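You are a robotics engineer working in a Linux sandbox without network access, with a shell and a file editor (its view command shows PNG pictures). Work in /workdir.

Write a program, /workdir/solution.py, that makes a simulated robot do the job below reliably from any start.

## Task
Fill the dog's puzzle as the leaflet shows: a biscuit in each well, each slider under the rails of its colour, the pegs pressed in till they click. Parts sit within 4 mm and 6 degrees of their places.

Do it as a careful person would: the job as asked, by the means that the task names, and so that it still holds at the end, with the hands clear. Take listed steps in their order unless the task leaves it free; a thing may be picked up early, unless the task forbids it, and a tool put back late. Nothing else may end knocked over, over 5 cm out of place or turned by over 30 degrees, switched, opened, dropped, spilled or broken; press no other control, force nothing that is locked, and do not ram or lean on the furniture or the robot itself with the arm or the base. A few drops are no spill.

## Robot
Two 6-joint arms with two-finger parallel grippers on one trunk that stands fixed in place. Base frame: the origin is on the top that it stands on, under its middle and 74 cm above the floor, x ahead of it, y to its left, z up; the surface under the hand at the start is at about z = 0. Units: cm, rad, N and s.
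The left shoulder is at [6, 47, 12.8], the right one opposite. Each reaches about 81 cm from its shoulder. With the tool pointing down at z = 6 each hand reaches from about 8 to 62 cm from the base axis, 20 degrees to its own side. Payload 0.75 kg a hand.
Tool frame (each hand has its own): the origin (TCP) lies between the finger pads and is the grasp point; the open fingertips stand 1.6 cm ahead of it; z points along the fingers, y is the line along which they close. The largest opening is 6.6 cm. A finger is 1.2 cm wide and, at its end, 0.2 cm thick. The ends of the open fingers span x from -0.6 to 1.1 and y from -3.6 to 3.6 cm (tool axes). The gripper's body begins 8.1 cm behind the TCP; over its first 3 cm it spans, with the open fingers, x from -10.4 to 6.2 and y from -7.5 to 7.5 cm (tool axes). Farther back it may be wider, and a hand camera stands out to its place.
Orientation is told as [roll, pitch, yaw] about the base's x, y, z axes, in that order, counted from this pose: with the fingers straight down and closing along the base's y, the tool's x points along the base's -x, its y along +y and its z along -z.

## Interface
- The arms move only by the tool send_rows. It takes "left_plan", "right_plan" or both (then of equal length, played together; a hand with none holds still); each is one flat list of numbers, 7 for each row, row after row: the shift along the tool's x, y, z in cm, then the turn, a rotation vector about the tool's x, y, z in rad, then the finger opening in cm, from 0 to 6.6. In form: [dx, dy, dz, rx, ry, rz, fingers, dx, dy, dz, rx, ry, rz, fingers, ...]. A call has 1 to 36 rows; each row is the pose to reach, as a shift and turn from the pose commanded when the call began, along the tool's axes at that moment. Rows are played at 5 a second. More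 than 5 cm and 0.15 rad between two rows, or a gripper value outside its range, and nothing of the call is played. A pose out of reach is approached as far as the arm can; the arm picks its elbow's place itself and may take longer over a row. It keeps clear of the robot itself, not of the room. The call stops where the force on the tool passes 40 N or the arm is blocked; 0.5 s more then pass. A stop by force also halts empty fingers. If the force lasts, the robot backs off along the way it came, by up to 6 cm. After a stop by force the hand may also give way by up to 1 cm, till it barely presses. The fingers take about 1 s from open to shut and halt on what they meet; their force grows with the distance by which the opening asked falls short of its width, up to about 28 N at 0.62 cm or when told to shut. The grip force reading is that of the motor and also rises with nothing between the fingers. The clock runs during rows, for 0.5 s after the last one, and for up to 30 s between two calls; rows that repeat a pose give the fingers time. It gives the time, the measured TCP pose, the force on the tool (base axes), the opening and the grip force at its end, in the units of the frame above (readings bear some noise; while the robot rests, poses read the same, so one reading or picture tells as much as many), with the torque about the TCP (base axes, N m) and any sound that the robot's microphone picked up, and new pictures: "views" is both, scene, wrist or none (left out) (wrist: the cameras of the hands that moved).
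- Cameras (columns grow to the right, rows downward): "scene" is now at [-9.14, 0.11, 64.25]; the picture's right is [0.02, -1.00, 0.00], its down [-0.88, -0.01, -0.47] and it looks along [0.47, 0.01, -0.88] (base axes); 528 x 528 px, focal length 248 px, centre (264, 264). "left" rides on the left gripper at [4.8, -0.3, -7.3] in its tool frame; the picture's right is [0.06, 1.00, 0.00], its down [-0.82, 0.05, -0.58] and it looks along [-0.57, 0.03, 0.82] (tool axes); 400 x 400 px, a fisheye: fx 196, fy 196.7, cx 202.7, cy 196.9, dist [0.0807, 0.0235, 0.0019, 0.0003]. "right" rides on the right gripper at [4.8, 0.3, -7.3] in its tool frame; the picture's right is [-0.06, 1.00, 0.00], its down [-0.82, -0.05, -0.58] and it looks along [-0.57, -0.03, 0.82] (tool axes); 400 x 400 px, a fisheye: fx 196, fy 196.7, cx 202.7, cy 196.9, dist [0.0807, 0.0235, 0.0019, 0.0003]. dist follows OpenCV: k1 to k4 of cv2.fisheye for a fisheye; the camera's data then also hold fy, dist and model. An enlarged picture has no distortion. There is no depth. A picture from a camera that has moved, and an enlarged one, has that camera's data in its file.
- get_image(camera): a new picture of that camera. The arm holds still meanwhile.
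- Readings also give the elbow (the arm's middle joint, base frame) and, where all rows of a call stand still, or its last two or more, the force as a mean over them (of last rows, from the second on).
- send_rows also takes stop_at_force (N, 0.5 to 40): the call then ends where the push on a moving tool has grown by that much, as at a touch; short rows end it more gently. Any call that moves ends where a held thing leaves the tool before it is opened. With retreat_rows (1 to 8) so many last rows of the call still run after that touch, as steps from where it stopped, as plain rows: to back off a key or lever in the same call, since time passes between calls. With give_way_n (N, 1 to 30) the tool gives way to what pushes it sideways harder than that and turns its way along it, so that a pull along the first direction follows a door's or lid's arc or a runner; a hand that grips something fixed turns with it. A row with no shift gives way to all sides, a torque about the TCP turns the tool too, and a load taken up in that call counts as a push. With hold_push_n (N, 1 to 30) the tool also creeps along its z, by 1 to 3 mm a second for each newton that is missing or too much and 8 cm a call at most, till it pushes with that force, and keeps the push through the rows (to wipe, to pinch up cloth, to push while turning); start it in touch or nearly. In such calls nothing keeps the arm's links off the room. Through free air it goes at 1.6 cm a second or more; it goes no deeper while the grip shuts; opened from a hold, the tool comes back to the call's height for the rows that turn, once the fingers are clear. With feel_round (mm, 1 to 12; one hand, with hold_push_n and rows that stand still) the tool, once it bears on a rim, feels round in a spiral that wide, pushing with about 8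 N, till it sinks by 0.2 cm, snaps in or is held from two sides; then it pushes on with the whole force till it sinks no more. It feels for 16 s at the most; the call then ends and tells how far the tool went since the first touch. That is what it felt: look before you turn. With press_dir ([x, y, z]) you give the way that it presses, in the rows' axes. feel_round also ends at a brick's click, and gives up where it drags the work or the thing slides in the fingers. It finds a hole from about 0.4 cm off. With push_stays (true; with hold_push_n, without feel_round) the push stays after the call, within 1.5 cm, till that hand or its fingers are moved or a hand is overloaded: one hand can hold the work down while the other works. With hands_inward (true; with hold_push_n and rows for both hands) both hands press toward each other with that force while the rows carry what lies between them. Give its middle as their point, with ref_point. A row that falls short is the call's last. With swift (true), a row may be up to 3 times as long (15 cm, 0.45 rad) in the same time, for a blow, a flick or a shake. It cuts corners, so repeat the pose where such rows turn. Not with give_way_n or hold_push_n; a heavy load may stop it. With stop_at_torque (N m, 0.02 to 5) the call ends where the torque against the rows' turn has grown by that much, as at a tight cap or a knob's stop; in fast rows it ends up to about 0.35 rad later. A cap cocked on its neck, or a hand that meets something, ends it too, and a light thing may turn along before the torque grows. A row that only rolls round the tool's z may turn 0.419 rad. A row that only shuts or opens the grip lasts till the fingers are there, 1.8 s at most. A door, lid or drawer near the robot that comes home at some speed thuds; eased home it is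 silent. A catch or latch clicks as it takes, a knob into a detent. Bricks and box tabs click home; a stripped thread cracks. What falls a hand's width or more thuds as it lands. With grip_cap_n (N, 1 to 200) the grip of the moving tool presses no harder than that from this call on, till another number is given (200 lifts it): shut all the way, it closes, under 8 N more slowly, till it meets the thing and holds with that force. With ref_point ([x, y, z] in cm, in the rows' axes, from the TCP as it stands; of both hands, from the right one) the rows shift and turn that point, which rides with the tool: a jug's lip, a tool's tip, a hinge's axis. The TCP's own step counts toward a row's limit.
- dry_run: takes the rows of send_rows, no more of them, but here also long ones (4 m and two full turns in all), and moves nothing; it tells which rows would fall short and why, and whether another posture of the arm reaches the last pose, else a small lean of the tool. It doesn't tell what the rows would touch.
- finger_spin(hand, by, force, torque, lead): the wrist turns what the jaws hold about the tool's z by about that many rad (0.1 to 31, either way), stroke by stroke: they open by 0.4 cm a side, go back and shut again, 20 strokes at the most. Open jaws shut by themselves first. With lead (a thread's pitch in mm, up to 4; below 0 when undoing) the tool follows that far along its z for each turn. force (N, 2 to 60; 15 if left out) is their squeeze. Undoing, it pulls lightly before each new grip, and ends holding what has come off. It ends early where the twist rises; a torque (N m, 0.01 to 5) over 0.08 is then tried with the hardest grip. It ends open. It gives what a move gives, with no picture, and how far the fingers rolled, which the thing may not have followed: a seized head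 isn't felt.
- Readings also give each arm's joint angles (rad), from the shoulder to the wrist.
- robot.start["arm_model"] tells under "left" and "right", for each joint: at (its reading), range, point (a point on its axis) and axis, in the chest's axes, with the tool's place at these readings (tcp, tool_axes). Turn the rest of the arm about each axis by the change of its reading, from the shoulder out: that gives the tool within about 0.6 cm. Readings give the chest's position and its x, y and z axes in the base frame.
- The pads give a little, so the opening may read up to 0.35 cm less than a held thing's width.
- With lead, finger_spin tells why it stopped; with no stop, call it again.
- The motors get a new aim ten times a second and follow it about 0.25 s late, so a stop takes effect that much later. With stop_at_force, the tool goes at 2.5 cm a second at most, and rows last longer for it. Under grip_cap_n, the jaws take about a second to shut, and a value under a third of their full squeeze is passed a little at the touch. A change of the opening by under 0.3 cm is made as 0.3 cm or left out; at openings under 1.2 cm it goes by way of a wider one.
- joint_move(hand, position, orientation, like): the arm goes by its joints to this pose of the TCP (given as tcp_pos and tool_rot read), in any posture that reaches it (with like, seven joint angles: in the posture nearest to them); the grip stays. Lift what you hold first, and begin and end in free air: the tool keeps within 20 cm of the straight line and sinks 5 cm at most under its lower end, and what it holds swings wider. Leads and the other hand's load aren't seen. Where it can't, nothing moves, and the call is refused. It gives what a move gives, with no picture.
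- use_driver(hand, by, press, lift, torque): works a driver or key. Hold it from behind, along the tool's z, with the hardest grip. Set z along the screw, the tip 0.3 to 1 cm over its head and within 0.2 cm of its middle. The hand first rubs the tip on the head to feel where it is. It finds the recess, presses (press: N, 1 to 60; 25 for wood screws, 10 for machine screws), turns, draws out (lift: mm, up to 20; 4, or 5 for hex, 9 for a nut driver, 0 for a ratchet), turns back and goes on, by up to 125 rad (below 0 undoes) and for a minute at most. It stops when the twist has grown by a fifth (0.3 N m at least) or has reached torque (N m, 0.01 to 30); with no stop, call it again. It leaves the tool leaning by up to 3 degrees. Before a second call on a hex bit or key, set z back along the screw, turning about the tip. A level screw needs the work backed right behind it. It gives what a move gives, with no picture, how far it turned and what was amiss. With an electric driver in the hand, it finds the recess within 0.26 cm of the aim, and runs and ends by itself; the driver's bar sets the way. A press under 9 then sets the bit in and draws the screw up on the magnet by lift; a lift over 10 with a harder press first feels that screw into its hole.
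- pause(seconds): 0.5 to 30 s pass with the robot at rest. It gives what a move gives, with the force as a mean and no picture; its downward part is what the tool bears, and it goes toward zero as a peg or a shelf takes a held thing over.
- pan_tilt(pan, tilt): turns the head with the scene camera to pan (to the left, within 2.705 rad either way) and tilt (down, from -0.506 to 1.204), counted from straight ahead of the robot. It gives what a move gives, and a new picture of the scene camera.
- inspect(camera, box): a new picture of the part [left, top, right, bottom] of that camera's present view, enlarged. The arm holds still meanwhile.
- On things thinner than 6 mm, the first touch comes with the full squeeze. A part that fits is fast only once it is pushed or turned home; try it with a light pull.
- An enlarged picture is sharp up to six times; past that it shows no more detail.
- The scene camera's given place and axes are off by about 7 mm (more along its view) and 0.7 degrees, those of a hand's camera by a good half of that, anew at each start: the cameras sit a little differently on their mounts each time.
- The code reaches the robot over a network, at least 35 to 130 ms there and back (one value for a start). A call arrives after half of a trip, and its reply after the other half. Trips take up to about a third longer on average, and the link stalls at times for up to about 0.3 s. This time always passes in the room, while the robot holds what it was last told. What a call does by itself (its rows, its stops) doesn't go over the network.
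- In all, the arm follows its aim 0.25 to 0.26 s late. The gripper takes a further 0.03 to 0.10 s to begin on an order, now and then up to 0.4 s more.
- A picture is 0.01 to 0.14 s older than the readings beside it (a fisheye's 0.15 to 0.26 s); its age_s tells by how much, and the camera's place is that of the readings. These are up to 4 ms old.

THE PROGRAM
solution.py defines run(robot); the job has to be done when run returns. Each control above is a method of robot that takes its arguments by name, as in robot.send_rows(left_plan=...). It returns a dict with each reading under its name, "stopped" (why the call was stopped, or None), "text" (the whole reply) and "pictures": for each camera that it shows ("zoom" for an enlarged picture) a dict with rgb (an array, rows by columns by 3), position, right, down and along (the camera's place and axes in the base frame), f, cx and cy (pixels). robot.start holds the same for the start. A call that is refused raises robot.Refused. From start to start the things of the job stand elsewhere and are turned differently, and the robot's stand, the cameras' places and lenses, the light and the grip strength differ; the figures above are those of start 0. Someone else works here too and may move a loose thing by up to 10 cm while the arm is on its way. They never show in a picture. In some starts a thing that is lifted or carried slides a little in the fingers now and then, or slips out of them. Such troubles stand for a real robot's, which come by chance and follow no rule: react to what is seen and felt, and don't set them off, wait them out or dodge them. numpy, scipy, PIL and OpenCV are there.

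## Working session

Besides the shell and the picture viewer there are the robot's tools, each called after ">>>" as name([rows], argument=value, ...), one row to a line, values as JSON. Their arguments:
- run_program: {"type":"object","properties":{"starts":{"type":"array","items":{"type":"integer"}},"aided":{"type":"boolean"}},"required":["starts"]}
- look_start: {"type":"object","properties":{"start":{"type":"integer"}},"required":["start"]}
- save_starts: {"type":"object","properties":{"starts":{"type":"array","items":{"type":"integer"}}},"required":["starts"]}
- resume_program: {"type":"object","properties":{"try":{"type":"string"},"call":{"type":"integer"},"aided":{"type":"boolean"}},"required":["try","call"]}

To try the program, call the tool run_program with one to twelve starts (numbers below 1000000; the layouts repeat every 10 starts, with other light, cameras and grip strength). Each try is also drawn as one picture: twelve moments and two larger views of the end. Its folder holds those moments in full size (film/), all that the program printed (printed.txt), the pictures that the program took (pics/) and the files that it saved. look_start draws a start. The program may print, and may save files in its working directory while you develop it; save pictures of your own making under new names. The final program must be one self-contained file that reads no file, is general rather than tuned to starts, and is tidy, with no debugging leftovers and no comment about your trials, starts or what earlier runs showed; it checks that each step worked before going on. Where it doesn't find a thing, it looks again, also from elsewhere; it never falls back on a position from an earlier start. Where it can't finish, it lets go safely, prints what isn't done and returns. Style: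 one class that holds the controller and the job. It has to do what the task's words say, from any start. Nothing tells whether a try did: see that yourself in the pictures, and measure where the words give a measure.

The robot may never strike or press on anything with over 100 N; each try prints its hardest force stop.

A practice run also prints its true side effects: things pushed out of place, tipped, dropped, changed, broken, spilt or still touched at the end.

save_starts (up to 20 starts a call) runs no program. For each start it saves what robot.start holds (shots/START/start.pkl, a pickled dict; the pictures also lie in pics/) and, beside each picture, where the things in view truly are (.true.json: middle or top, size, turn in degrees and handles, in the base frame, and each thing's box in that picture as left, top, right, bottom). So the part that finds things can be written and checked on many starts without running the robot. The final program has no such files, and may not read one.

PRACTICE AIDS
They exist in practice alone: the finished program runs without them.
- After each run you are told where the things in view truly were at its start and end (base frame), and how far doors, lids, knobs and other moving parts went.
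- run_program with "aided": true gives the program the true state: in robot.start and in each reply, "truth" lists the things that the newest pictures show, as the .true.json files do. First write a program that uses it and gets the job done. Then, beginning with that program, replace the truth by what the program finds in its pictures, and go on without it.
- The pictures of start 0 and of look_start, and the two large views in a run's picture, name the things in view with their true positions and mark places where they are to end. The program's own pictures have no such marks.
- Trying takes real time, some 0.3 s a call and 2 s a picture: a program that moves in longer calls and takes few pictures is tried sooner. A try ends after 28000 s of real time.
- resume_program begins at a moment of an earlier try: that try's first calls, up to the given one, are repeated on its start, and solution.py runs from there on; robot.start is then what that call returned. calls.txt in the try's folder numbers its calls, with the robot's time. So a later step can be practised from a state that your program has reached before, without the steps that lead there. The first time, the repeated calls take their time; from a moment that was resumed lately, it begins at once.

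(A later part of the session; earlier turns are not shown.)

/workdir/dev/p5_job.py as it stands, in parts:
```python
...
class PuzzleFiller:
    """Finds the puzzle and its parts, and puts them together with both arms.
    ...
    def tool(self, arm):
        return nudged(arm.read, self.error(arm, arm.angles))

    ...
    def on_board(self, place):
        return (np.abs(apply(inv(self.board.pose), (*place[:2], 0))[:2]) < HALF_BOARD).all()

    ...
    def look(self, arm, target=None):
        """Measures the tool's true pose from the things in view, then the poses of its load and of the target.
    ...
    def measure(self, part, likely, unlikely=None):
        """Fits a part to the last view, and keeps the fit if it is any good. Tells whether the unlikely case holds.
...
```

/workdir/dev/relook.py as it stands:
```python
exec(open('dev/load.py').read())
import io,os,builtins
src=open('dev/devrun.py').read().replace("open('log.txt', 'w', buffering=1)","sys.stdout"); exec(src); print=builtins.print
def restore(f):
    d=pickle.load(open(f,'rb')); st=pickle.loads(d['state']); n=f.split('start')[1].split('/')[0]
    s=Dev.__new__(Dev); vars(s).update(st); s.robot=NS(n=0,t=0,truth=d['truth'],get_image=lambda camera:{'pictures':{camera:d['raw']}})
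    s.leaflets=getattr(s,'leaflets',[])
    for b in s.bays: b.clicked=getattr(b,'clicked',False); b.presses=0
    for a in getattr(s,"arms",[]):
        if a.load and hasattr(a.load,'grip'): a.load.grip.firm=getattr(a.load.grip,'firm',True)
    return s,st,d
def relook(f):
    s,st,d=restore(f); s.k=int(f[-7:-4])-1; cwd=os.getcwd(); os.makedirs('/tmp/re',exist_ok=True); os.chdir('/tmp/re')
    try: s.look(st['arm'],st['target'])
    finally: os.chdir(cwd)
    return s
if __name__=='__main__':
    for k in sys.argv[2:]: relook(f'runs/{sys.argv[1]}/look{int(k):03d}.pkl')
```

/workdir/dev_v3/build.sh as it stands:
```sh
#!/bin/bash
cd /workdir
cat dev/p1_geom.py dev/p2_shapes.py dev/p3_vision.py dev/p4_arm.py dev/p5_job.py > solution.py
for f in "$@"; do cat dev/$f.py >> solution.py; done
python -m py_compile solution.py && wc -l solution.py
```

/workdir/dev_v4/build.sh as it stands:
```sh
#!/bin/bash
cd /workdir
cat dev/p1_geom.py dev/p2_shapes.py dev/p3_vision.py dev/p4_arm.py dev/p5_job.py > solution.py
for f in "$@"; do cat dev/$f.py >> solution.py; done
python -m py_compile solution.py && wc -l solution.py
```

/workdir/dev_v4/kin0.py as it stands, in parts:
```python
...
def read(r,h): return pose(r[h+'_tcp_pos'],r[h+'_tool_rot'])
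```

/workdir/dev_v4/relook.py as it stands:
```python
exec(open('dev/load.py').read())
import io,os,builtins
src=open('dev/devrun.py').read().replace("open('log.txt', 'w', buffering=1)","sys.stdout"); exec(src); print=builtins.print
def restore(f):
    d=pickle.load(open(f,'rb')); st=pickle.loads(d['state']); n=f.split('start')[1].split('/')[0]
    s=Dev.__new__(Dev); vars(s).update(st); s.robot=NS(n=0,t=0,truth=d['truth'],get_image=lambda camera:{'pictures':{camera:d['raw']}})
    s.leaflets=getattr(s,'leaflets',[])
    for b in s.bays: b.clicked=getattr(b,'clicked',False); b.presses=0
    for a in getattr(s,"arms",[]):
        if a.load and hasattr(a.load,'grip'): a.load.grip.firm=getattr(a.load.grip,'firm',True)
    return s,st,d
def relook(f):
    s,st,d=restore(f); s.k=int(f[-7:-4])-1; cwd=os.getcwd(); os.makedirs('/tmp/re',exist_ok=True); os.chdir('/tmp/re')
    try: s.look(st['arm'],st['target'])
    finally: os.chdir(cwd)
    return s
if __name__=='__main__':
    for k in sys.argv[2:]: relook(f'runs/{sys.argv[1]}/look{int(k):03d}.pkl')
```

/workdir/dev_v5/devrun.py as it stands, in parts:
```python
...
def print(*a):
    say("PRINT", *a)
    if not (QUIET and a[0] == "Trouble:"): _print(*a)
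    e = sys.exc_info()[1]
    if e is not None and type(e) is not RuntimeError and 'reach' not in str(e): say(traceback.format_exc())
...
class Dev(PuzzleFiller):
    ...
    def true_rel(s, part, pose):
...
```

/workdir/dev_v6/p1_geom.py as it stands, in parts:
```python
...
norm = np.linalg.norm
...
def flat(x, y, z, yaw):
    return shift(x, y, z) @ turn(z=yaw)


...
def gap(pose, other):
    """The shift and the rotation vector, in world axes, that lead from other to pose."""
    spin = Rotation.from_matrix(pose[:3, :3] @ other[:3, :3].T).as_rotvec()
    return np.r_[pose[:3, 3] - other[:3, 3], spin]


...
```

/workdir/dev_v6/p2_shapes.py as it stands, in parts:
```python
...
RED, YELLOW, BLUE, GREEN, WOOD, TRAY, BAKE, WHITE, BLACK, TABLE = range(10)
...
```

```bash
cd /workdir && grep -n "PRINT" runs/032_start5163/log.txt; n=$(grep -n "PRINT Trouble" runs/032_start5163/log.txt | head -1 | cut -d: -f1); sed -n "$((n-16)),$((n+30))p" runs/032_start5163/log.txt | cut -c1-300
```

```text
91:PRINT Trouble: the biscuit or the puzzle isn't where it should be
366:PRINT The puzzle is filled.
look 18 #82 right corr [0.02 0.03 0.03] [-0.   0.  -0.1] all 0.75/327 brd 0.75 | biscuit 0.92 at [ 3.91 -3.64  0.7 ] yaw 0.7 lean [0. 0.] | est-true [-0.13 -0.07 -0.06] z [0.7, 2.0] tyaw 1 tilt 0
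  move #83 r  to [ -0.96 -33.85  10.  ] off [ 0.12 -0.04  0.18] [ 0.1 -0.4 -0.3] F [3. 2. 1.] lag [  0. -23.   3.   4.  -6.  -1.]
look 19 #84 right corr [ 0.09  0.09 -0.09] [ 0.2  0.  -0.1] all 0.75/115 brd 0.75 | biscuit 0.92 at [ -0.85 -33.75   0.78] yaw 83.9 lean [ 0.1 -0.1] | est-true [-0.26  0.15 -0.18] z [0.9, 2.2] tyaw 84 tilt 0
== pick biscuit t=135.3 #164 direct z-axis [-0.32 -0.11 -0.94] y-axis [-0.32  0.95  0.  ] open 3.36 room 0.58
  move #165 r  to [ -0.14 -33.53   4.81] off [0.14 0.02 0.05] [ 0.2 -0.2 -0.1] F [1. 2. 1.] lag [ 3.  2.  4.  3. -3.  0.]
look 20 #166 right corr [ 0.03  0.01 -0.03] [-0.1  0.   0.1] all 0.50/89 brd 0.00 | biscuit 0.97 at [ -0.85 -33.76   0.78] yaw 83.8 lean [ 0.2 -0. ] | est-true [-0.25  0.13 -0.18] z [0.9, 2.2] tyaw 84 tilt 0
  settle 1 left [-0.11 -0.03 -0.2 ] [-0.2  0.5 -0.1]
  move #168 r  to [ -0.13 -33.55   2.81] off [ 0.02  0.05 -0.03] [ 0.2 -0.1  0.2] F [0. 0. 1.] lag [ 3.  6.  4.  3. -1.  4.]
  grip [0. 6.] -> 1.13 7.2
  move #170 r T to [ -0.21 -33.55   4.28] off [ 0.04  0.05 -0.04] [-0.   0.1 -0. ] F [ 1.  0. -4.] lag [  4. -34. -12.   0.   3.   2.] load [ -0.81 -33.7    2.34] w 1.13
  move #171 r  to [-4.01 -2.93  9.11] off [-0.11 -0.05 -0.51] [-0.7  0.2 -0.4] F [-1. -7. -1.] lag [  3.  -5. -14.  -4.   1.  -5.] load [-4.12 -3.66  6.71] w 1.13
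look 21 #172 right corr [-0.07  0.02  0.06] [-0.2 -0.6  0.1] all 0.79/291 brd 0.79 | load 0.29 w=1.13 hand [-0.03 -0.    2.02] -20.1 at [-4.18 -3.65  6.77] yaw -0.3 lean [-0.4  0.9] | est-true [-0.12 -0.01  0.01] z [6.8, 8.1] tyaw 1 tilt 0
  move #173 r  to [-2.01 -3.01  9.11] off [-0.15  0.01 -0.23] [-0.3 -0.2  0.3] F [-1. -6. -1.] lag [ -4.  -6. -14.   2.  -2.  -3.] load [-2.15 -3.67  6.98] w 1.13
look 22 #174 right corr [-0.01  0.01  0.01] [-0.2  0.2 -0.2] all 0.84/290 brd 0.84 | load 0.40 w=1.13 hand [-0.03 -0.    2.02] -20.1 at [-2.16 -3.66  6.99] yaw 0.1 lean [-0.   0.5] | est-true [-0.1   0.01  0.03] z [7.0, 8.3] tyaw 1 tilt 0
  move #175 r  to [-6.01 -2.86  9.11] off [ 0.01 -0.17 -0.67] [-0.9  0.3 -0.1] F [ 1.  8. -0.] lag [  6. -38.  -1.  -1.  -1.   4.] load [-6.01 -3.73  6.54] w 1.13
look 23 #176 right corr [-0.02 -0.01 -0.03] [ 0.3 -0.4  0.1] all 0.80/311 brd 0.80 | load 0.35 w=1.13 hand [-0.03 -0.    2.02] -20.1 at [-6.02 -3.73  6.51] yaw 0.0 lean [-0.   0.7] | est-true [-0.15 -0.02 -0.05] z [6.5, 7.9] tyaw 1 tilt 1
PRINT Trouble: the biscuit or the puzzle isn't where it should be
== put down
  move #177 r  to [-6.03 -3.04 12.13] off [ 0.07 -0.09 -0.  ] [-0.1 -0.   0.2] F [0. 6. 1.] lag [ -0. -32.  -1.   1.  -3.   8.] load [-5.96 -3.11 10.11] w 1.13
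look 24 #178 right corr [-0.06 -0.05 -0.03] [ 0.2 -0.2  0. ] all 0.86/298 brd 0.86 | load 0.50 w=1.13 hand [-0.11  0.01  2.04] -20.2 at [-6.01 -3.07 10.05] yaw -6.7 lean [ -2.3 -19.7] | est-true [-0.18  0.   -0.14] z [9.5, 12.2] tyaw -7 tilt 20
  move #180 r  to [-12.47 -20.87   3.96] off [0.11 0.1  0.14] [ 0.3 -0.1  0.2] F [0. 1. 3.] lag [ 1.  0.  3.  4. -5.  0.] load [-12.94 -20.91   2.14] w 1.13
look 25 #181 right corr [0. 0. 0.] [0. 0. 0.] all 0.84/5 brd 0.84 | load 0.23 w=1.13 hand [-0.11  0.01  2.04] -20.2 at [-12.94 -20.91   2.14] yaw -74.6 lean [-0.  -0.6] | est-true [-0.27  0.16 -0.22] z [2.3, 3.6] tyaw -74 tilt 0
  settle 1 left [-0.02 -0.04 -0.08] [-0.3  0.1  0.1]
  move #183 r T to [-12.47 -20.87   1.76] off [0.05 0.05 0.05] [ 0.4 -0.1  0.1] F [2. 2. 6.] lag [6. 7. 0. 2. 1. 3.] load [-13.   -20.96  -0.14] w 1.13
  grip [1.61] -> 1.64 0.0
  move #185 r  to [-10.96 -20.48   5.87] off [-0.02  0.02 -0.02] [ 0.1 -0.1 -0.3] F [-1. -1. -4.] lag [ -0. -32. -15.  -0.   5.   2.]
  move #186 r  to [ 13.16 -39.17  24.12] off [-0.07  0.02  0.1 ] [ 0.2 -0.2  0.2] F [ 0. -0. -3.] lag [  1. -26. -16.  -3.   4.   3.]
  command #187 moved [-0.01 -0.03  0.  ] in 0.8s F [0. 0. 2.]
survey 26 #190 board [15.6  -0.72] 2.1 wall 61.75 seated 3 b [-13. -21.   0.] | s0 [-0.2 22.9  0.9] | s1 [ 0.  32.5  0.9] | s2 [ 8.8 22.7  0.9] | s3 [ 9.1 32.3  0.9] | p [  7.1 -22.6   0.9] | p [  6.9 -30.6   0.9] | p [ 13.6 -22.7   0.9] | p [ 13.5 -30.7   0.9]
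  move #191 r  to [-12.96 -21.04  10.  ] off [ 0.05 -0.05 -0.01] [-0.  -0.1  0.1] F [ 1. -0.  2.] lag [ 5.  3.  0.  1. -3.  2.]
look 27 #192 right corr [-0.12  0.04 -0.  ] [ 0.1  0.4 -0.1] all 0.70/95 brd 0.71 | biscuit 0.42 at [-12.97 -21.04  -0.13] yaw -74.3 lean [0. 0.] | est-true [-0.2   0.14 -0.19] z [0.0, 1.3] tyaw -75 tilt 0
  identify biscuit 0.42 at [-12.98 -20.99  -0.34] yaw -74.4 lean [0.2 0.5] | est-true [-0.2  0.2 -0.4] z [0.0, 1.3] tyaw -75 tilt 0
== pick biscuit t=197.7 #193 direct z-axis [ 0.  0. -1.] y-axis [-0.3   0.95 -0.  ] open 2.16 room 3.34
  move #194 r  to [-12.67 -20.89   3.88] off [-0.06 -0.04 -0.01] [ 0.3 -0.1  0.2] F [-0.  1.  3.] lag [-4.  7. -3.  4.  2.  0.]
look 28 #195 right corr [0. 0. 0.] [0. 0. 0.] all 0.92/11 brd 0.92 | biscuit 0.55 at [-12.88 -20.98  -0.25] yaw -74.9 lean [-0.4  0.1] | est-true [-0.11  0.2  -0.31] z [0.0, 1.3] tyaw -75 tilt 0
  settle 1 left [-0.    0.04 -0.06] [ 0.2 -0.1  0.2]
  move #197 r  to [-12.59 -20.91   1.97] off [0.02 0.07 0.05] [-0.2  0.1 -0.1] F [0. 1. 2.] lag [-0.  1.  4. -2. -8.  1.]
  grip [0. 6.] -> 1.13 6.9
  move #199 r T to [-12.56 -20.91   3.51] off [ 0.04 -0.04 -0.06] [-0.4 -0.1 -0. ] F [ 1. -1. -3.] lag [ -0. -35. -12.   2.  -2.  -1.] load [-12.84 -21.04   1.29] w 1.13
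  move #200 r  to [-4.   -3.26  9.36] off [ 0.04 -0.06 -0.27] [-0.2  0.3 -0.3] F [-2. -5. -1.] lag [  0.  -1. -19.  -2.   7.  -2.] load [-3.97 -3.67  6.94] w 1.13
look 29 #201 right corr [-0.07 -0.07  0.07] [-0.2 -0.1 -0. ] all 0.85/278 brd 0.85 | load 0.70 w=1.13 hand [0.36 0.   2.07] -0.1 at [-4.04 -3.76  7.09] yaw -0.6 lean [ 0.2 -0. ] | est-true [-0.07 -0.03 -0.07] z [7.1, 8.4] tyaw 0 tilt 1
  move #202 r  to [-4.   -3.23  6.77] off [-0.02 -0.04 -0.21] [-0.1  0.2 -0.2] F [-0.  2.  2.] lag [ 1. -3. -1. -3. -2. -3.] load [-4.03 -3.64  4.49] w 1.13
  settle 1 left [-0.06  0.06  0.11] [ 0.3 -0.  -0.2]
look 30 #204 right corr [ 0.03 -0.01  0.02] [ 0.1  0.1 -0.1] all 0.77/298 brd 0.77 | load 0.78 w=1.13 hand [ 0.36 -0.    2.08] 0.0 at [-3.91 -3.67  4.59] yaw 0.2 lean [0.1 0.4] | est-true [-0.05 -0.04 -0.07] z [4.6, 6.0] tyaw 1 tilt 1
  settle 3 left [-0.02  0.06  0.09] [0.4 0.2 0.2]
  move #208 r  to [-4.   -3.24  5.88] off [-0.    0.01 -0.02] [-0.2  0.2 -0.1] F [1. 1. 2.] lag [-0. -5.  5. -1. -8.  2.] load [-4.01 -3.59  3.78] w 1.13
  move #209 r  to [-4.   -3.24  4.98] off [ 0.02 -0.05 -0.03] [ 0.   0.1 -0.1] F [0. 2. 1.] lag [ 1. -3.  1. -3. -4.  4.] load [-3.99 -3.65  2.87] w 1.13
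```

```bash
cd /workdir && n=$(grep -n "PRINT Trouble" runs/032_start10218/log.txt | head -1 | cut -d: -f1); sed -n "$((n-30)),$((n+22))p" runs/032_start10218/log.txt | cut -c1-300
```

```text
  move #203 l T to [ 3.98 -8.23  5.03] off [ 0.02 -0.04  0.14] [ 0.  -0.1 -0. ] F [ 3. -8. -2.] lag [ -3. -33.   2.   6.  -4.  -3.] load [ 4.03 -8.54  2.42] w 2.1
look 49 #204 left corr [0.02 0.05 0.02] [ 0.  -0.   0.1] all 0.56/207 brd 0.57 | load 0.78 w=2.1 hand [ 0.71 -0.    2.67] 20.4 at [ 4.05 -8.48  2.44] yaw -3.3 lean [-0.7 -0.1] | est-true [ 0.1  -0.2  -0.06] z [2.5, 5.5] tyaw 0 tilt 0
  move #205 l T to [ 3.98 -5.73  5.03] off [-0.02 -0.    0.14] [ 0.  -0.1  0.1] F [ 1. -7. -1.] lag [ -5. -31.  -4.   8.  -1.  -7.] load [ 3.98 -6.01  2.42] w 2.1
look 50 #206 left corr [ 0.01 -0.08 -0.13] [ 1.4  0.4 -0.1] all 0.54/263 brd 0.54 | load 0.78 w=2.1 hand [ 0.71 -0.    2.67] 20.4 at [ 3.97 -6.03  2.29] yaw -3.4 lean [-0.2 -1.4] | est-true [ 0.05 -0.29 -0.21] z [2.4, 5.5] tyaw 0 tilt 0
  move #207 l T to [ 3.98 -2.93  5.03] off [-0.08 -0.23  0.02] [ 0.   0.5 -0.1] F [  4. -11.  -3.] lag [ -4. -38.   9.  -3.  -9.  -0.] load [ 3.92 -3.44  2.3 ] w 2.1
  grip [3.2] -> 3.19 0.0
  move #209 l  to [ 4.03 -1.43  9.54] off [ 0.11 -0.07  0.2 ] [-0.3 -0.1  0.1] F [ 2. -5. -0.] lag [ -2. -32.  -1.  -2.   2.   1.]
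look 51 #210 left corr [ 0.08 -0.38 -0.01] [ 0.1  0.4 -0.6] all 0.75/303 brd 0.74 | slider 0.66 at [ 4.   -3.63  2.4 ] yaw 0.0 lean [0. 0.] | est-true [ 0.07 -0.06  0.  ] z [2.4, 5.4] tyaw 0 tilt 0
  move #211 l  to [ 4.33 32.06 10.01] off [ 0.16 -0.06  0.21] [-0.3 -0.5  0.2] F [ 3. -2. -0.] lag [ -1. -27.   1.  -2.   4.   4.]
look 52 #212 left corr [0. 0. 0.] [0. 0. 0.] all 0.00/0 brd 0.00 | slider 0.97 at [ 4.28 32.18  0.94] yaw 1.1 lean [0.2 0.4] | est-true [-0.26  0.37  0.04] z [0.9, 3.9] tyaw 1 tilt 0
== pick slider t=308.4 #213 direct z-axis [-0.01 -0.17 -0.98] y-axis [ 1.   -0.08  0.  ] open 4.20 room 10.42
  move #214 l  to [ 4.29 32.05  5.78] off [-0.1  -0.1   0.18] [-0.2  0.2  0.1] F [ 1. -0.  3.] lag [-3.  2.  1.  0. -6. -4.]
look 53 #215 left corr [0. 0. 0.] [0. 0. 0.] all 0.31/110 brd 0.31 | slider 0.98 at [ 4.34 32.06  0.81] yaw 1.2 lean [ 0.  -0.4] | est-true [-0.21  0.23 -0.09] z [0.9, 3.9] tyaw 1 tilt 0
  settle 1 left [-0.02  0.09 -0.07] [ 0.1  0.2 -0.1]
  move #217 l  to [ 4.34 31.89  3.64] off [-0.02 -0.01 -0.08] [0.2 0.2 0.1] F [-0. -1.  3.] lag [-5. -4.  3.  5. -4. -9.]
  grip [  0. 200.] -> 2.04 33.3
  move #219 l T to [ 4.31 31.86  5.14] off [-0.06 -0.06 -0.09] [-0.1  0.2 -0.3] F [-1.  0. -4.] lag [ -0. -33. -13.  -5.   3.   9.] load [ 4.23 31.98  2.32] w 2.04
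  move #220 l  to [ -4.   -10.18   9.94] off [ 0.03  0.05 -0.27] [0.4 0.  0. ] F [-2.  8. -2.] lag [  2.  -5. -12.   0.   0.   1.] load [-3.98 -9.93  6.94] w 2.04
look 54 #221 left corr [-0.11 -0.07  0.1 ] [-0.5 -0.4 -0.2] all 0.78/215 brd 0.77 | load 0.90 w=2.04 hand [0.67 0.01 2.74] 9.6 at [ -4.06 -10.01   6.97] yaw -0.4 lean [-0.7  0.3] | est-true [-0.03 -0.01 -0.03] z [7.0, 10.0] tyaw 0 tilt 0
  move #222 l  to [ -4.   -10.2    7.57] off [ 0.05  0.04 -0.15] [ 0.3 -0.1  0.1] F [ 1. -1.  2.] lag [-4. -6.  4.  7. -6. -1.] load [-3.95 -9.94  4.62] w 2.04
look 55 #223 left corr [-0.   -0.03  0.03] [-0.7  0.2 -0. ] all 0.73/195 brd 0.72 | load 0.82 w=2.04 hand [ 0.73 -0.02  2.63] 10.4 at [-4.   -9.92  4.74] yaw 0.1 lean [ 0.9 -0.4] | est-true [-0.04  0.05  0.13] z [4.6, 7.7] tyaw 0 tilt 1
  move #224 l  to [ -4.   -10.24   6.78] off [ 0.03  0.04 -0.25] [0.2 0.1 0. ] F [ 2. -8.  0.] lag [  3. -31.   1.  -1.  -3.   2.] load [-3.98 -9.95  3.81] w 2.04
  move #225 l  to [ -4.   -10.24   6.13] off [ 0.01  0.08 -0.17] [0.2 0.  0. ] F [-0.  5. -0.] lag [ 3. -6. -3. -1. -2.  2.] load [-4.   -9.91  3.24] w 2.04
  move #226 l T to [ -4.   -10.24   5.23] off [ 0.02 -0.02  0.09] [0.2 0.  0. ] F [ 1. -1.  2.] lag [  3.  -8.   9.  -0. -12.   1.] load [ -3.98 -10.01   2.6 ] w 2.04
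  press 0 -> [ -4.   -10.04   2.53] yaw 0.0 lean [ 0.1 -0.2] F [-0.2  3.5  3.7] w 2.04
  grip [3.2] -> 3.25 0.0
look 56 #229 left corr [-0.01 -0.01 -0.04] [-0.1  0.1 -0. ] all 0.60/171 brd 0.59 | slider 0.95 at [ -4.07 -10.14   2.4 ] yaw 0.3 lean [0. 0.] | est-true [-0.03 -0.05  0.  ] z [2.4, 5.4] tyaw 0 tilt 0
  grip [ 0. 10.] -> 2.13 8.3
  move #231 l T to [-4.   -8.62  4.86] off [-0.04 -0.15  0.11] [-0.3 -0.1 -0. ] F [ 2. -8.  1.] lag [ -6. -31.   3.   7.  -1.  -8.] load [-4.02 -8.66  2.39] w 2.13
look 57 #232 left corr [ 0.05 -0.01 -0.  ] [ 0.2 -0.1 -0. ] all 0.47/192 brd 0.44 | load 0.95 w=2.13 hand [ 0.56 -0.    2.52] 10.0 at [-3.97 -8.65  2.39] yaw 0.2 lean [-0.3  0.1] | est-true [-0.11 -0.08 -0.01] z [2.4, 5.4] tyaw 0 tilt 0
PRINT Trouble: the slider jams
  grip [3.2] -> 3.22 0.0
  move #234 l  to [-3.98 -7.96  9.42] off [ 0.04  0.07 -0.31] [0.2 0.2 0. ] F [-0.  1. -3.] lag [ -2. -32. -17.   3.   4.  -5.]
  move #235 l  to [ 4.8  40.13 24.27] off [-0.05 -0.    0.1 ] [-0.  -0.4  0.2] F [ 3. -1.  2.] lag [ -6. -24.  -3.   2.   6.  -3.]
  command #236 moved [ 0.02  0.   -0.13] in 0.8s F [ 0. -1.  0.]
survey 58 #239 board [22.39  0.04] -5.0 wall 60.5 seated 7 s3 [-4.1 -8.5  2.4] | p [  6.9 -23.5   0.9] | p [  8.  -31.4   0.9] | p [ 13.4 -22.6   0.9] | p [ 14.4 -30.6   0.9]
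  move #240 r  to [-4.06 -8.53 10.  ] off [0.07 0.23 0.26] [ 0.9 -0.1  0. ] F [ 0. -3.  0.] lag [  5.  -3. -12.  -4.  -3.  -1.]
look 59 #241 right corr [-0.06  0.04  0.  ] [-0.1 -0.2  0. ] all 0.85/360 brd 0.86 | slider 0.92 at [-3.98 -8.55  2.4 ] yaw 0.1 lean [0. 0.] | est-true [-0.01 -0.07  0.  ] z [2.4, 5.4] tyaw 0 tilt 0
== pick slider t=356.4 #242 direct z-axis [ 0.  0. -1.] y-axis [-1.    0.09  0.  ] open 4.20 room 0.54
  move #243 r  to [-3.98 -8.25  7.2 ] off [ 0.07 -0.    0.01] [-0.  -0.2  0.3] F [1. 2. 2.] lag [-3. -4.  5.  1. -6.  1.]
look 60 #244 right corr [-0.   -0.03  0.11] [-0.2  0.1 -0.2] all 0.87/283 brd 0.87 | slider 0.98 at [-4.01 -8.51  2.4 ] yaw 0.2 lean [0. 0.] | est-true [-0.03 -0.03  0.  ] z [2.4, 5.4] tyaw 0 tilt 0
  settle 1 left [0.09 0.02 0.02] [ 0.2  0.1 -0. ]
  move #246 r  to [-4.01 -8.21  5.2 ] off [-0.07  0.02  0.06] [-0.1 -0.1  0. ] F [0. 1. 3.] lag [ -5.  -4.   7.   6. -10.  -4.]
  grip [  0. 200.] -> 2.04 32.8
  press 0 -> [-4.04 -8.5   2.4 ] yaw 0.2 lean [-0.1 -0. ] F [-1.1 -2.6  6.6] w 2.04
  grip [3.2] -> 3.25 0.1
look 61 #250 right corr [ 0.03  0.   -0.07] [0.  0.1 0.1] all 0.87/220 brd 0.87 | slider 0.93 at [-3.95 -8.46  2.4 ] yaw 0.0 lean [0. 0.] | est-true [-0.07  0.01  0.  ] z [2.4, 5.4] tyaw 0 tilt 0
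  grip [ 0. 10.] -> 2.1 8.5
  move #252 r T to [-4.   -5.77  4.79] off [0.02 0.03 0.12] [0.4 0.2 0.1] F [-2. -6.  0.] lag [  5.  -1. -15.  -3.   7.   7.] load [-3.99 -5.95  2.4 ] w 2.1
look 62 #253 right corr [-0.   -0.01 -0.02] [-0.  0. -0.] all 0.79/179 brd 0.80 | load 0.93 w=2.1 hand [ 0.23 -0.    2.52] -0.1 at [-4.   -5.96  2.38] yaw 0.7 lean [ 0.3 -0.4] | est-true [-0.1   0.09 -0.02] z [2.4, 5.4] tyaw 0 tilt 0
  move #254 r T to [-4.   -2.97  4.79] off [-0.03 -0.33  0.1 ] [-0.3  0.2  0.1] F [ -3. -12.   4.] lag [  3.   2. -22.  -4.  -2.   4.] load [-4.   -3.55  2.38] w 2.1
  grip [3.2] -> 3.11 0.1
  move #256 r  to [-4.05 -3.09  9.33] off [-0.   -0.07 -0.18] [ 0.  -0.1  0.1] F [-0. -1. -2.] lag [  1. -32. -20.  -0.  10.  -1.]
```

```bash
cd /workdir && python -c "
import cv2,numpy as np,pickle
def raw(f):
    return cv2.resize(pickle.load(open(f,'rb'))['raw']['rgb'][...,::-1],None,fx=1.5,fy=1.5)
a=[cv2.imread('runs/032_start5163/look021.jpg'),cv2.imread('runs/032_start5163/look027.jpg'),cv2.imread('runs/032_start10218/look057.jpg')]
b=[raw('runs/032_start5163/look021.pkl'),raw('runs/032_start5163/look027.pkl'),raw('runs/032_start10218/look057.pkl')]
cv2.imwrite('/tmp/m.png',np.vstack([np.hstack(a),np.hstack(b)]))"
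```

```text
(no output)
```

View /tmp/m.png

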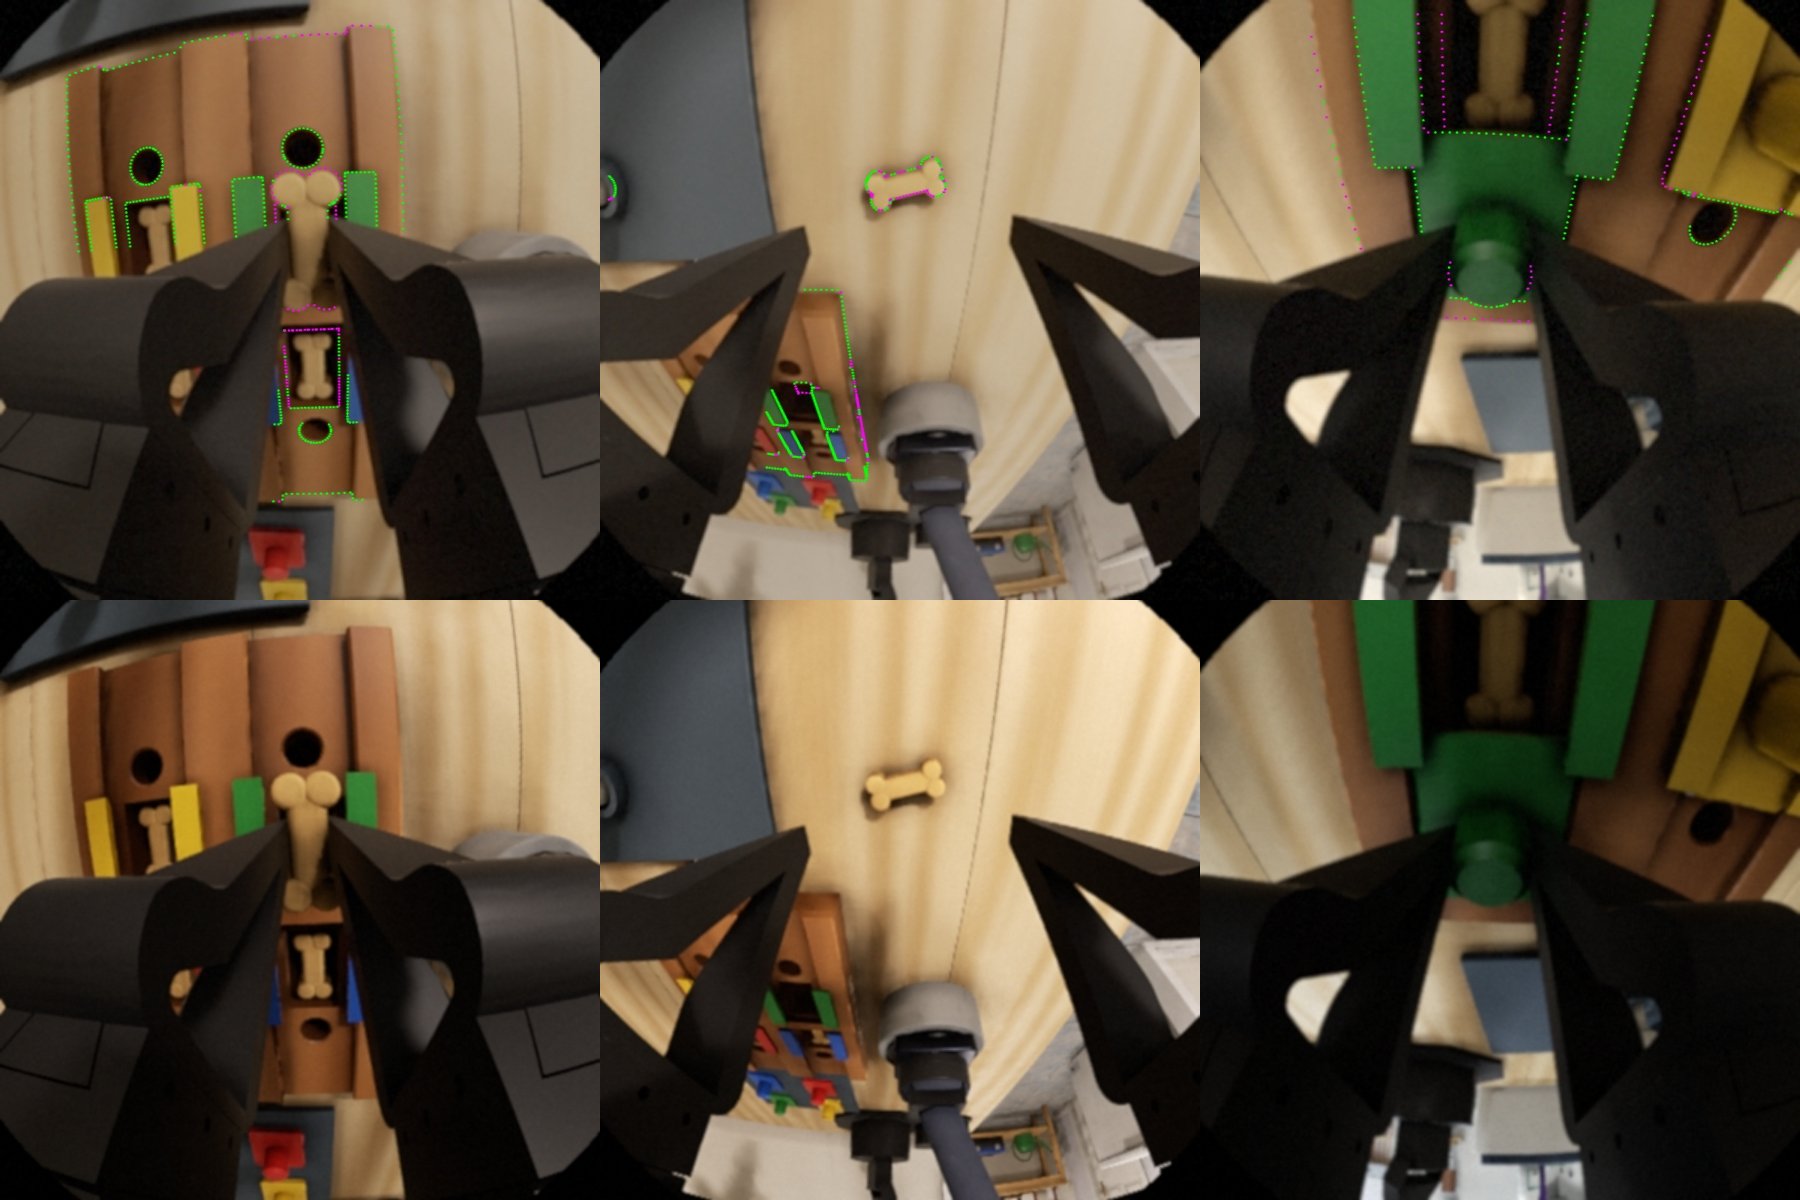

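```bash
cd /workdir && cat dev/load.py; nproc; ls runs/*/look*.pkl | wc -l; for r in 025 026 027 028 029 031 032; do echo $r $(ls runs/${r}_*/look*.pkl 2>/dev/null | wc -l); done
cat > dev/xbis.py <<'EOF'
exec(open('dev/relook.py').read().split("if __name__")[0])
import glob, multiprocessing as mp
say=lambda *a: None
_develop=develop
def variant(name):
    def dev(picture,gains):
        p=_develop(picture,gains); m=p['maps']
        pale=np.clip(1.3*(m[BAKE]+m[TABLE])-0.5*m[WOOD],0,1)
        if name=='pale': p['glossy'][BAKE]=0.7*pale
        if name=='bright': p['glossy'][BAKE]=pale*(-m[BLACK]-2.07)
        if name=='bright2': p['glossy'][BAKE]=np.clip(2*pale,0,1)*(-m[BLACK]-2.07)
        if name=='both': p['glossy'][BAKE]=p['glossy'][BAKE]-m[BLACK]*0.7
        return p
    return dev
def one(f):
    global develop
    out={}
    try:
        s,st,d=restore(f)
    except Exception as e: return None
    part=st['target'] or st['arm'].load
    if part is None or part.kind!='biscuit' or not d['truth']: return None
    for name in VAR:
        develop=variant(name)
        s,st,d=restore(f); arm=st['arm']; part=st['target'] or arm.load; s.wall=getattr(s,'wall',54.5)
        try: PuzzleFiller.look(s,arm,st['target'])
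        except Exception as e: return None
        pose=part.pose if st['target'] else s.tool(arm)@part.pose
        t=s.true_rel(part,pose)
        err=np.array([float(x) for x in t.split('[')[1].split(']')[0].split()]) if t else np.full(3,np.nan)
        where='load' if not st['target'] else 'well' if s.on_board(pose[:3,3]) else 'tray' if pose[2,3]>0.45 else 'table'
        neg=[]
        if st['target']:
            keep=part.pose
            for dx,dy,a in ((3.5,2.4,0),(-3.5,-2.4,0),(0,2.4,1.0)):
                part.pose=keep@flat(dx,dy,0,a)
                PuzzleFiller.measure(s,part,([part.pose],(0.6,0.6,0.3,0.04,0.04,0.15))); neg.append(part.share if norm(gap(part.pose,keep)[:2])>1.5 else 0)
            part.pose=keep
            s,st,d=restore(f); arm=st['arm']; part=st['target']; PuzzleFiller.look(s,arm,part)
        out[name]=(where,part.share,err,max(neg) if neg else np.nan)
    return f,out
VAR=sys.argv[1].split(',')
if __name__=='__main__':
    fs=sum([sorted(glob.glob(f'runs/{p}*/look*.pkl')) for p in sys.argv[2:]],[])
    with mp.Pool(os.cpu_count()) as pool: R=[r for r in pool.map(one,fs,chunksize=4) if r]
    pickle.dump(R,open('/tmp/xbis.pkl','wb'))
    for where in ('tray','load','well','table'):
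        for name in VAR:
            a=[r[1][name] for r in R if r[1][VAR[0]][0]==where]
            if not a: continue
            sh=np.array([x[1] for x in a]); e=np.array([x[2] for x in a]); ng=np.array([x[3] for x in a])
            print(where,name,len(a),'share',np.percentile(sh,[0,2,10,50]),'err med',np.nanmedian(e,0),'mad',np.nanmedian(np.abs(e-np.nanmedian(e,0)),0),'p95',np.nanpercentile(np.abs(e),95,axis=0),'neg',np.percentile(ng,[50,90,100]))
EOF
dev/build.sh; time OMP_NUM_THREADS=1 OPENBLAS_NUM_THREADS=1 python dev/xbis.py base,pale,bright,bright2,both 031 032 029 2>&1 | tail -30
```

```text
import sys,json,pickle,time,glob; sys.path.insert(0,'dev')
for f in 'p1_geom p2_shapes p3_vision p4_arm p5_job'.split(): exec(compile(open(f'dev/{f}.py').read(),f'dev/{f}.py','exec'))
from viz import *
np.set_printoptions(precision=2,suppress=True,linewidth=200)
NS=SimpleNamespace
PAL=np.array([(255,0,0),(255,255,0),(0,0,255),(0,255,0),(140,70,20),(70,90,120),(255,160,200),(255,255,255),(0,0,0),(170,170,120)],float)
def classes(pic): return np.einsum('khw,kc->hwc',pic['maps'],PAL).clip(0,255).astype('uint8')
2
7236
025 844
026 513
027 936
028 768
029 640
031 452
032 469
1554 solution.py
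tray base 149 share [0.64 0.88 0.91 0.94] err med [ 0.02 -0.01 -0.09] mad [0.11 0.03 0.03] p95 [0.31 0.11 0.17] neg [0.16 0.24 0.3 ]
tray pale 149 share [0.63 0.86 0.89 0.93] err med [ 0.01 -0.01 -0.09] mad [0.1  0.03 0.03] p95 [0.31 0.11 0.17] neg [0.17 0.25 0.29]
tray bright 149 share [0.69 0.9  0.92 0.95] err med [ 0.01 -0.01 -0.09] mad [0.1  0.03 0.03] p95 [0.31 0.11 0.17] neg [0.18 0.28 0.37]
tray bright2 149 share [0.68 0.91 0.93 0.96] err med [ 0.01 -0.01 -0.09] mad [0.1  0.03 0.03] p95 [0.31 0.11 0.17] neg [0.18 0.28 0.38]
tray both 149 share [0.69 0.91 0.93 0.96] err med [ 0.01 -0.01 -0.09] mad [0.1  0.03 0.03] p95 [0.31 0.11 0.17] neg [0.18 0.28 0.35]
load base 155 share [0.23 0.35 0.66 0.78] err med [-0.01 -0.01 -0.09] mad [0.05 0.04 0.04] p95 [0.15 0.15 0.23] neg [nan nan nan]
load pale 155 share [0.23 0.45 0.68 0.79] err med [-0.01 -0.01 -0.1 ] mad [0.05 0.04 0.04] p95 [0.15 0.15 0.23] neg [nan nan nan]
load bright 155 share [0.27 0.49 0.78 0.86] err med [-0.01 -0.01 -0.09] mad [0.05 0.04 0.04] p95 [0.15 0.15 0.23] neg [nan nan nan]
load bright2 155 share [0.23 0.49 0.81 0.88] err med [-0.01 -0.01 -0.09] mad [0.05 0.04 0.04] p95 [0.15 0.15 0.23] neg [nan nan nan]
load both 155 share [0.23 0.47 0.73 0.83] err med [-0.01 -0.01 -0.09] mad [0.05 0.04 0.04] p95 [0.16 0.15 0.23] neg [nan nan nan]
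well base 79 share [0.35 0.52 0.86 0.9 ] err med [-0.01 -0.04 -0.06] mad [0.03 0.04 0.  ] p95 [0.11 0.11 0.61] neg [0.  0.  0.5]
well pale 79 share [0.27 0.51 0.76 0.88] err med [-0.01 -0.04 -0.06] mad [0.03 0.04 0.  ] p95 [0.11 0.11 0.74] neg [0.   0.   0.47]
well bright 79 share [0.31 0.52 0.83 0.91] err med [-0.01 -0.04 -0.06] mad [0.03 0.04 0.  ] p95 [0.11 0.12 0.61] neg [0.   0.   0.65]
well bright2 79 share [0.29 0.53 0.86 0.92] err med [-0.01 -0.04 -0.06] mad [0.03 0.04 0.  ] p95 [0.11 0.12 0.61] neg [0.   0.   0.68]
well both 79 share [0.26 0.53 0.88 0.93] err med [-0.01 -0.04 -0.06] mad [0.03 0.04 0.  ] p95 [0.11 0.12 0.61] neg [0.   0.   0.66]
table base 10 share [0.1  0.12 0.2  0.59] err med [ 0.03  0.   -0.15] mad [0.11 0.09 0.09] p95 [0.2  0.23 0.3 ] neg [0.   0.11 0.18]
table pale 10 share [0.1  0.11 0.13 0.61] err med [ 0.03 -0.01 -0.14] mad [0.11 0.08 0.08] p95 [0.2  0.23 0.31] neg [0.02 0.08 0.18]
table bright 10 share [0.42 0.45 0.57 0.79] err med [ 0.06 -0.04 -0.22] mad [0.09 0.04 0.05] p95 [0.2  0.18 0.32] neg [0.11 0.22 0.24]
table bright2 10 share [0.64 0.65 0.67 0.8 ] err med [ 0.04 -0.04 -0.19] mad [0.11 0.04 0.05] p95 [0.2  0.17 0.31] neg [0.08 0.14 0.2 ]
table both 10 share [0.56 0.56 0.59 0.79] err med [ 0.04 -0.04 -0.18] mad [0.11 0.04 0.08] p95 [0.2  0.17 0.31] neg [0.08 0.16 0.19]
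real	3m44.337s
user	7m16.428s
sys	0m4.483s
```

```bash
cd /workdir && python - <<'EOF'
import pickle,numpy as np
np.set_printoptions(precision=2,suppress=True,linewidth=200)
R=pickle.load(open('/tmp/xbis.pkl','rb'))
for f,o in R:
    b=o['base']
    if min(x[1] for x in o.values())<0.6 or max(np.nan_to_num(x[3]) for x in o.values())>0.36 or b[0]=='table':
        print(f[5:],b[0],' '.join(f"{k}:{x[1]:.2f}/{x[3]:.2f}" for k,x in o.items() if k in('base','bright2','both')),b[2],o['bright2'][2])
EOF
```

```text
031_start4152/look021.pkl load base:0.53/nan bright2:0.81/nan both:0.79/nan [-0.08  0.01 -0.09] [-0.08  0.02 -0.09]
031_start5163/look021.pkl load base:0.38/nan bright2:0.87/nan both:0.74/nan [-0.08 -0.12 -0.03] [-0.08 -0.09 -0.15]
031_start5163/look023.pkl load base:0.31/nan bright2:0.28/nan both:0.30/nan [ 0.03  0.04 -0.21] [ 0.03  0.04 -0.21]
031_start5163/look026.pkl table base:0.26/0.00 bright2:0.67/0.10 both:0.62/0.09 [ 0.03 -0.01 -0.06] [ 0.04 -0.11 -0.18]
031_start5163/look043.pkl table base:0.21/0.00 bright2:0.68/0.09 both:0.60/0.07 [ 0.02  0.26 -0.06] [ 0.03 -0.02 -0.16]
031_start5163/look058.pkl table base:0.10/0.00 bright2:0.64/0.07 both:0.56/0.03 [-0.07  0.2  -0.06] [ 0.05 -0.04 -0.16]
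031_start52343/look025.pkl table base:0.64/0.18 bright2:0.91/0.20 both:0.90/0.19 [ 0.05 -0.11 -0.23] [ 0.03 -0.09 -0.26]
031_start52343/look026.pkl table base:0.80/0.06 bright2:0.91/0.07 both:0.89/0.08 [ 0.12 -0.04 -0.29] [ 0.12 -0.05 -0.31]
031_start763459/look004.pkl tray base:0.94/0.10 bright2:0.96/0.38 both:0.96/0.34 [ 0.18 -0.08 -0.1 ] [ 0.18 -0.08 -0.1 ]
032_start4152/look021.pkl load base:0.53/nan bright2:0.89/nan both:0.80/nan [ 0.03  0.   -0.16] [ 0.03  0.01 -0.15]
032_start5163/look021.pkl load base:0.29/nan bright2:0.89/nan both:0.79/nan [-0.12 -0.01  0.01] [-0.12  0.05 -0.15]
032_start5163/look022.pkl load base:0.40/nan bright2:0.89/nan both:0.78/nan [-0.1   0.01  0.03] [-0.1   0.06 -0.13]
032_start5163/look023.pkl load base:0.35/nan bright2:0.92/nan both:0.73/nan [-0.15 -0.02 -0.05] [-0.15  0.03 -0.2 ]
032_start5163/look024.pkl load base:0.50/nan bright2:0.87/nan both:0.83/nan [-0.18  0.   -0.14] [-0.18  0.02 -0.19]
032_start5163/look025.pkl load base:0.23/nan bright2:0.23/nan both:0.23/nan [-0.27  0.16 -0.22] [-0.27  0.16 -0.22]
032_start5163/look027.pkl table base:0.42/0.11 bright2:0.77/0.12 both:0.74/0.11 [-0.2   0.14 -0.19] [-0.2   0.15 -0.21]
032_start5163/look028.pkl table base:0.55/0.00 bright2:0.75/0.13 both:0.71/0.05 [-0.11  0.2  -0.31] [-0.11  0.19 -0.31]
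032_start5163/look029.pkl load base:0.70/nan bright2:0.90/nan both:0.88/nan [-0.07 -0.03 -0.07] [-0.07 -0.03 -0.07]
029_start2/look025.pkl load base:0.55/nan bright2:0.85/nan both:0.85/nan [-0.02 -0.01 -0.08] [-0.02 -0.01 -0.07]
029_start4/look005.pkl tray base:0.95/0.07 bright2:0.95/0.31 both:0.96/0.13 [-0.03 -0.04 -0.04] [-0.02 -0.04 -0.04]
029_start4/look007.pkl well base:0.49/0.00 bright2:0.50/0.00 both:0.53/0.00 [ 0.14  0.16 -0.36] [ 0.13  0.15 -0.36]
029_start4/look008.pkl well base:0.96/0.48 bright2:0.97/0.68 both:0.97/0.66 [ 0.11  0.32 -0.56] [ 0.11  0.32 -0.56]
029_start4/look010.pkl well base:0.55/0.00 bright2:0.56/0.00 both:0.53/0.00 [-0.02  0.02 -0.36] [-0.01  0.02 -0.36]
029_start4/look011.pkl well base:0.90/0.50 bright2:0.90/0.61 both:0.91/0.53 [-0.01 -0.04  0.34] [ 0.   -0.04  0.51]
029_start4/look012.pkl load base:0.37/nan bright2:0.35/nan both:0.41/nan [-0.3   0.05  0.27] [-0.3   0.05  0.27]
029_start4/look013.pkl load base:0.42/nan bright2:0.47/nan both:0.45/nan [-0.43 -0.18 -0.14] [-0.43 -0.18 -0.14]
029_start4/look015.pkl table base:0.90/0.05 bright2:0.93/0.07 both:0.92/0.13 [-0.1  -0.05 -0.19] [-0.11 -0.04 -0.2 ]
029_start5/look012.pkl table base:0.81/0.00 bright2:0.92/0.00 both:0.90/0.15 [ 0.17  0.01 -0.1 ] [ 0.17  0.01 -0.09]
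029_start5/look013.pkl table base:0.76/0.00 bright2:0.82/0.00 both:0.83/0.07 [ 0.2  -0.07 -0.05] [ 0.2  -0.07 -0.05]
029_start9/look007.pkl well base:0.35/0.00 bright2:0.29/0.00 both:0.26/0.00 [-0.47 -1.33 -1.06] [-0.47 -1.33 -1.06]
```

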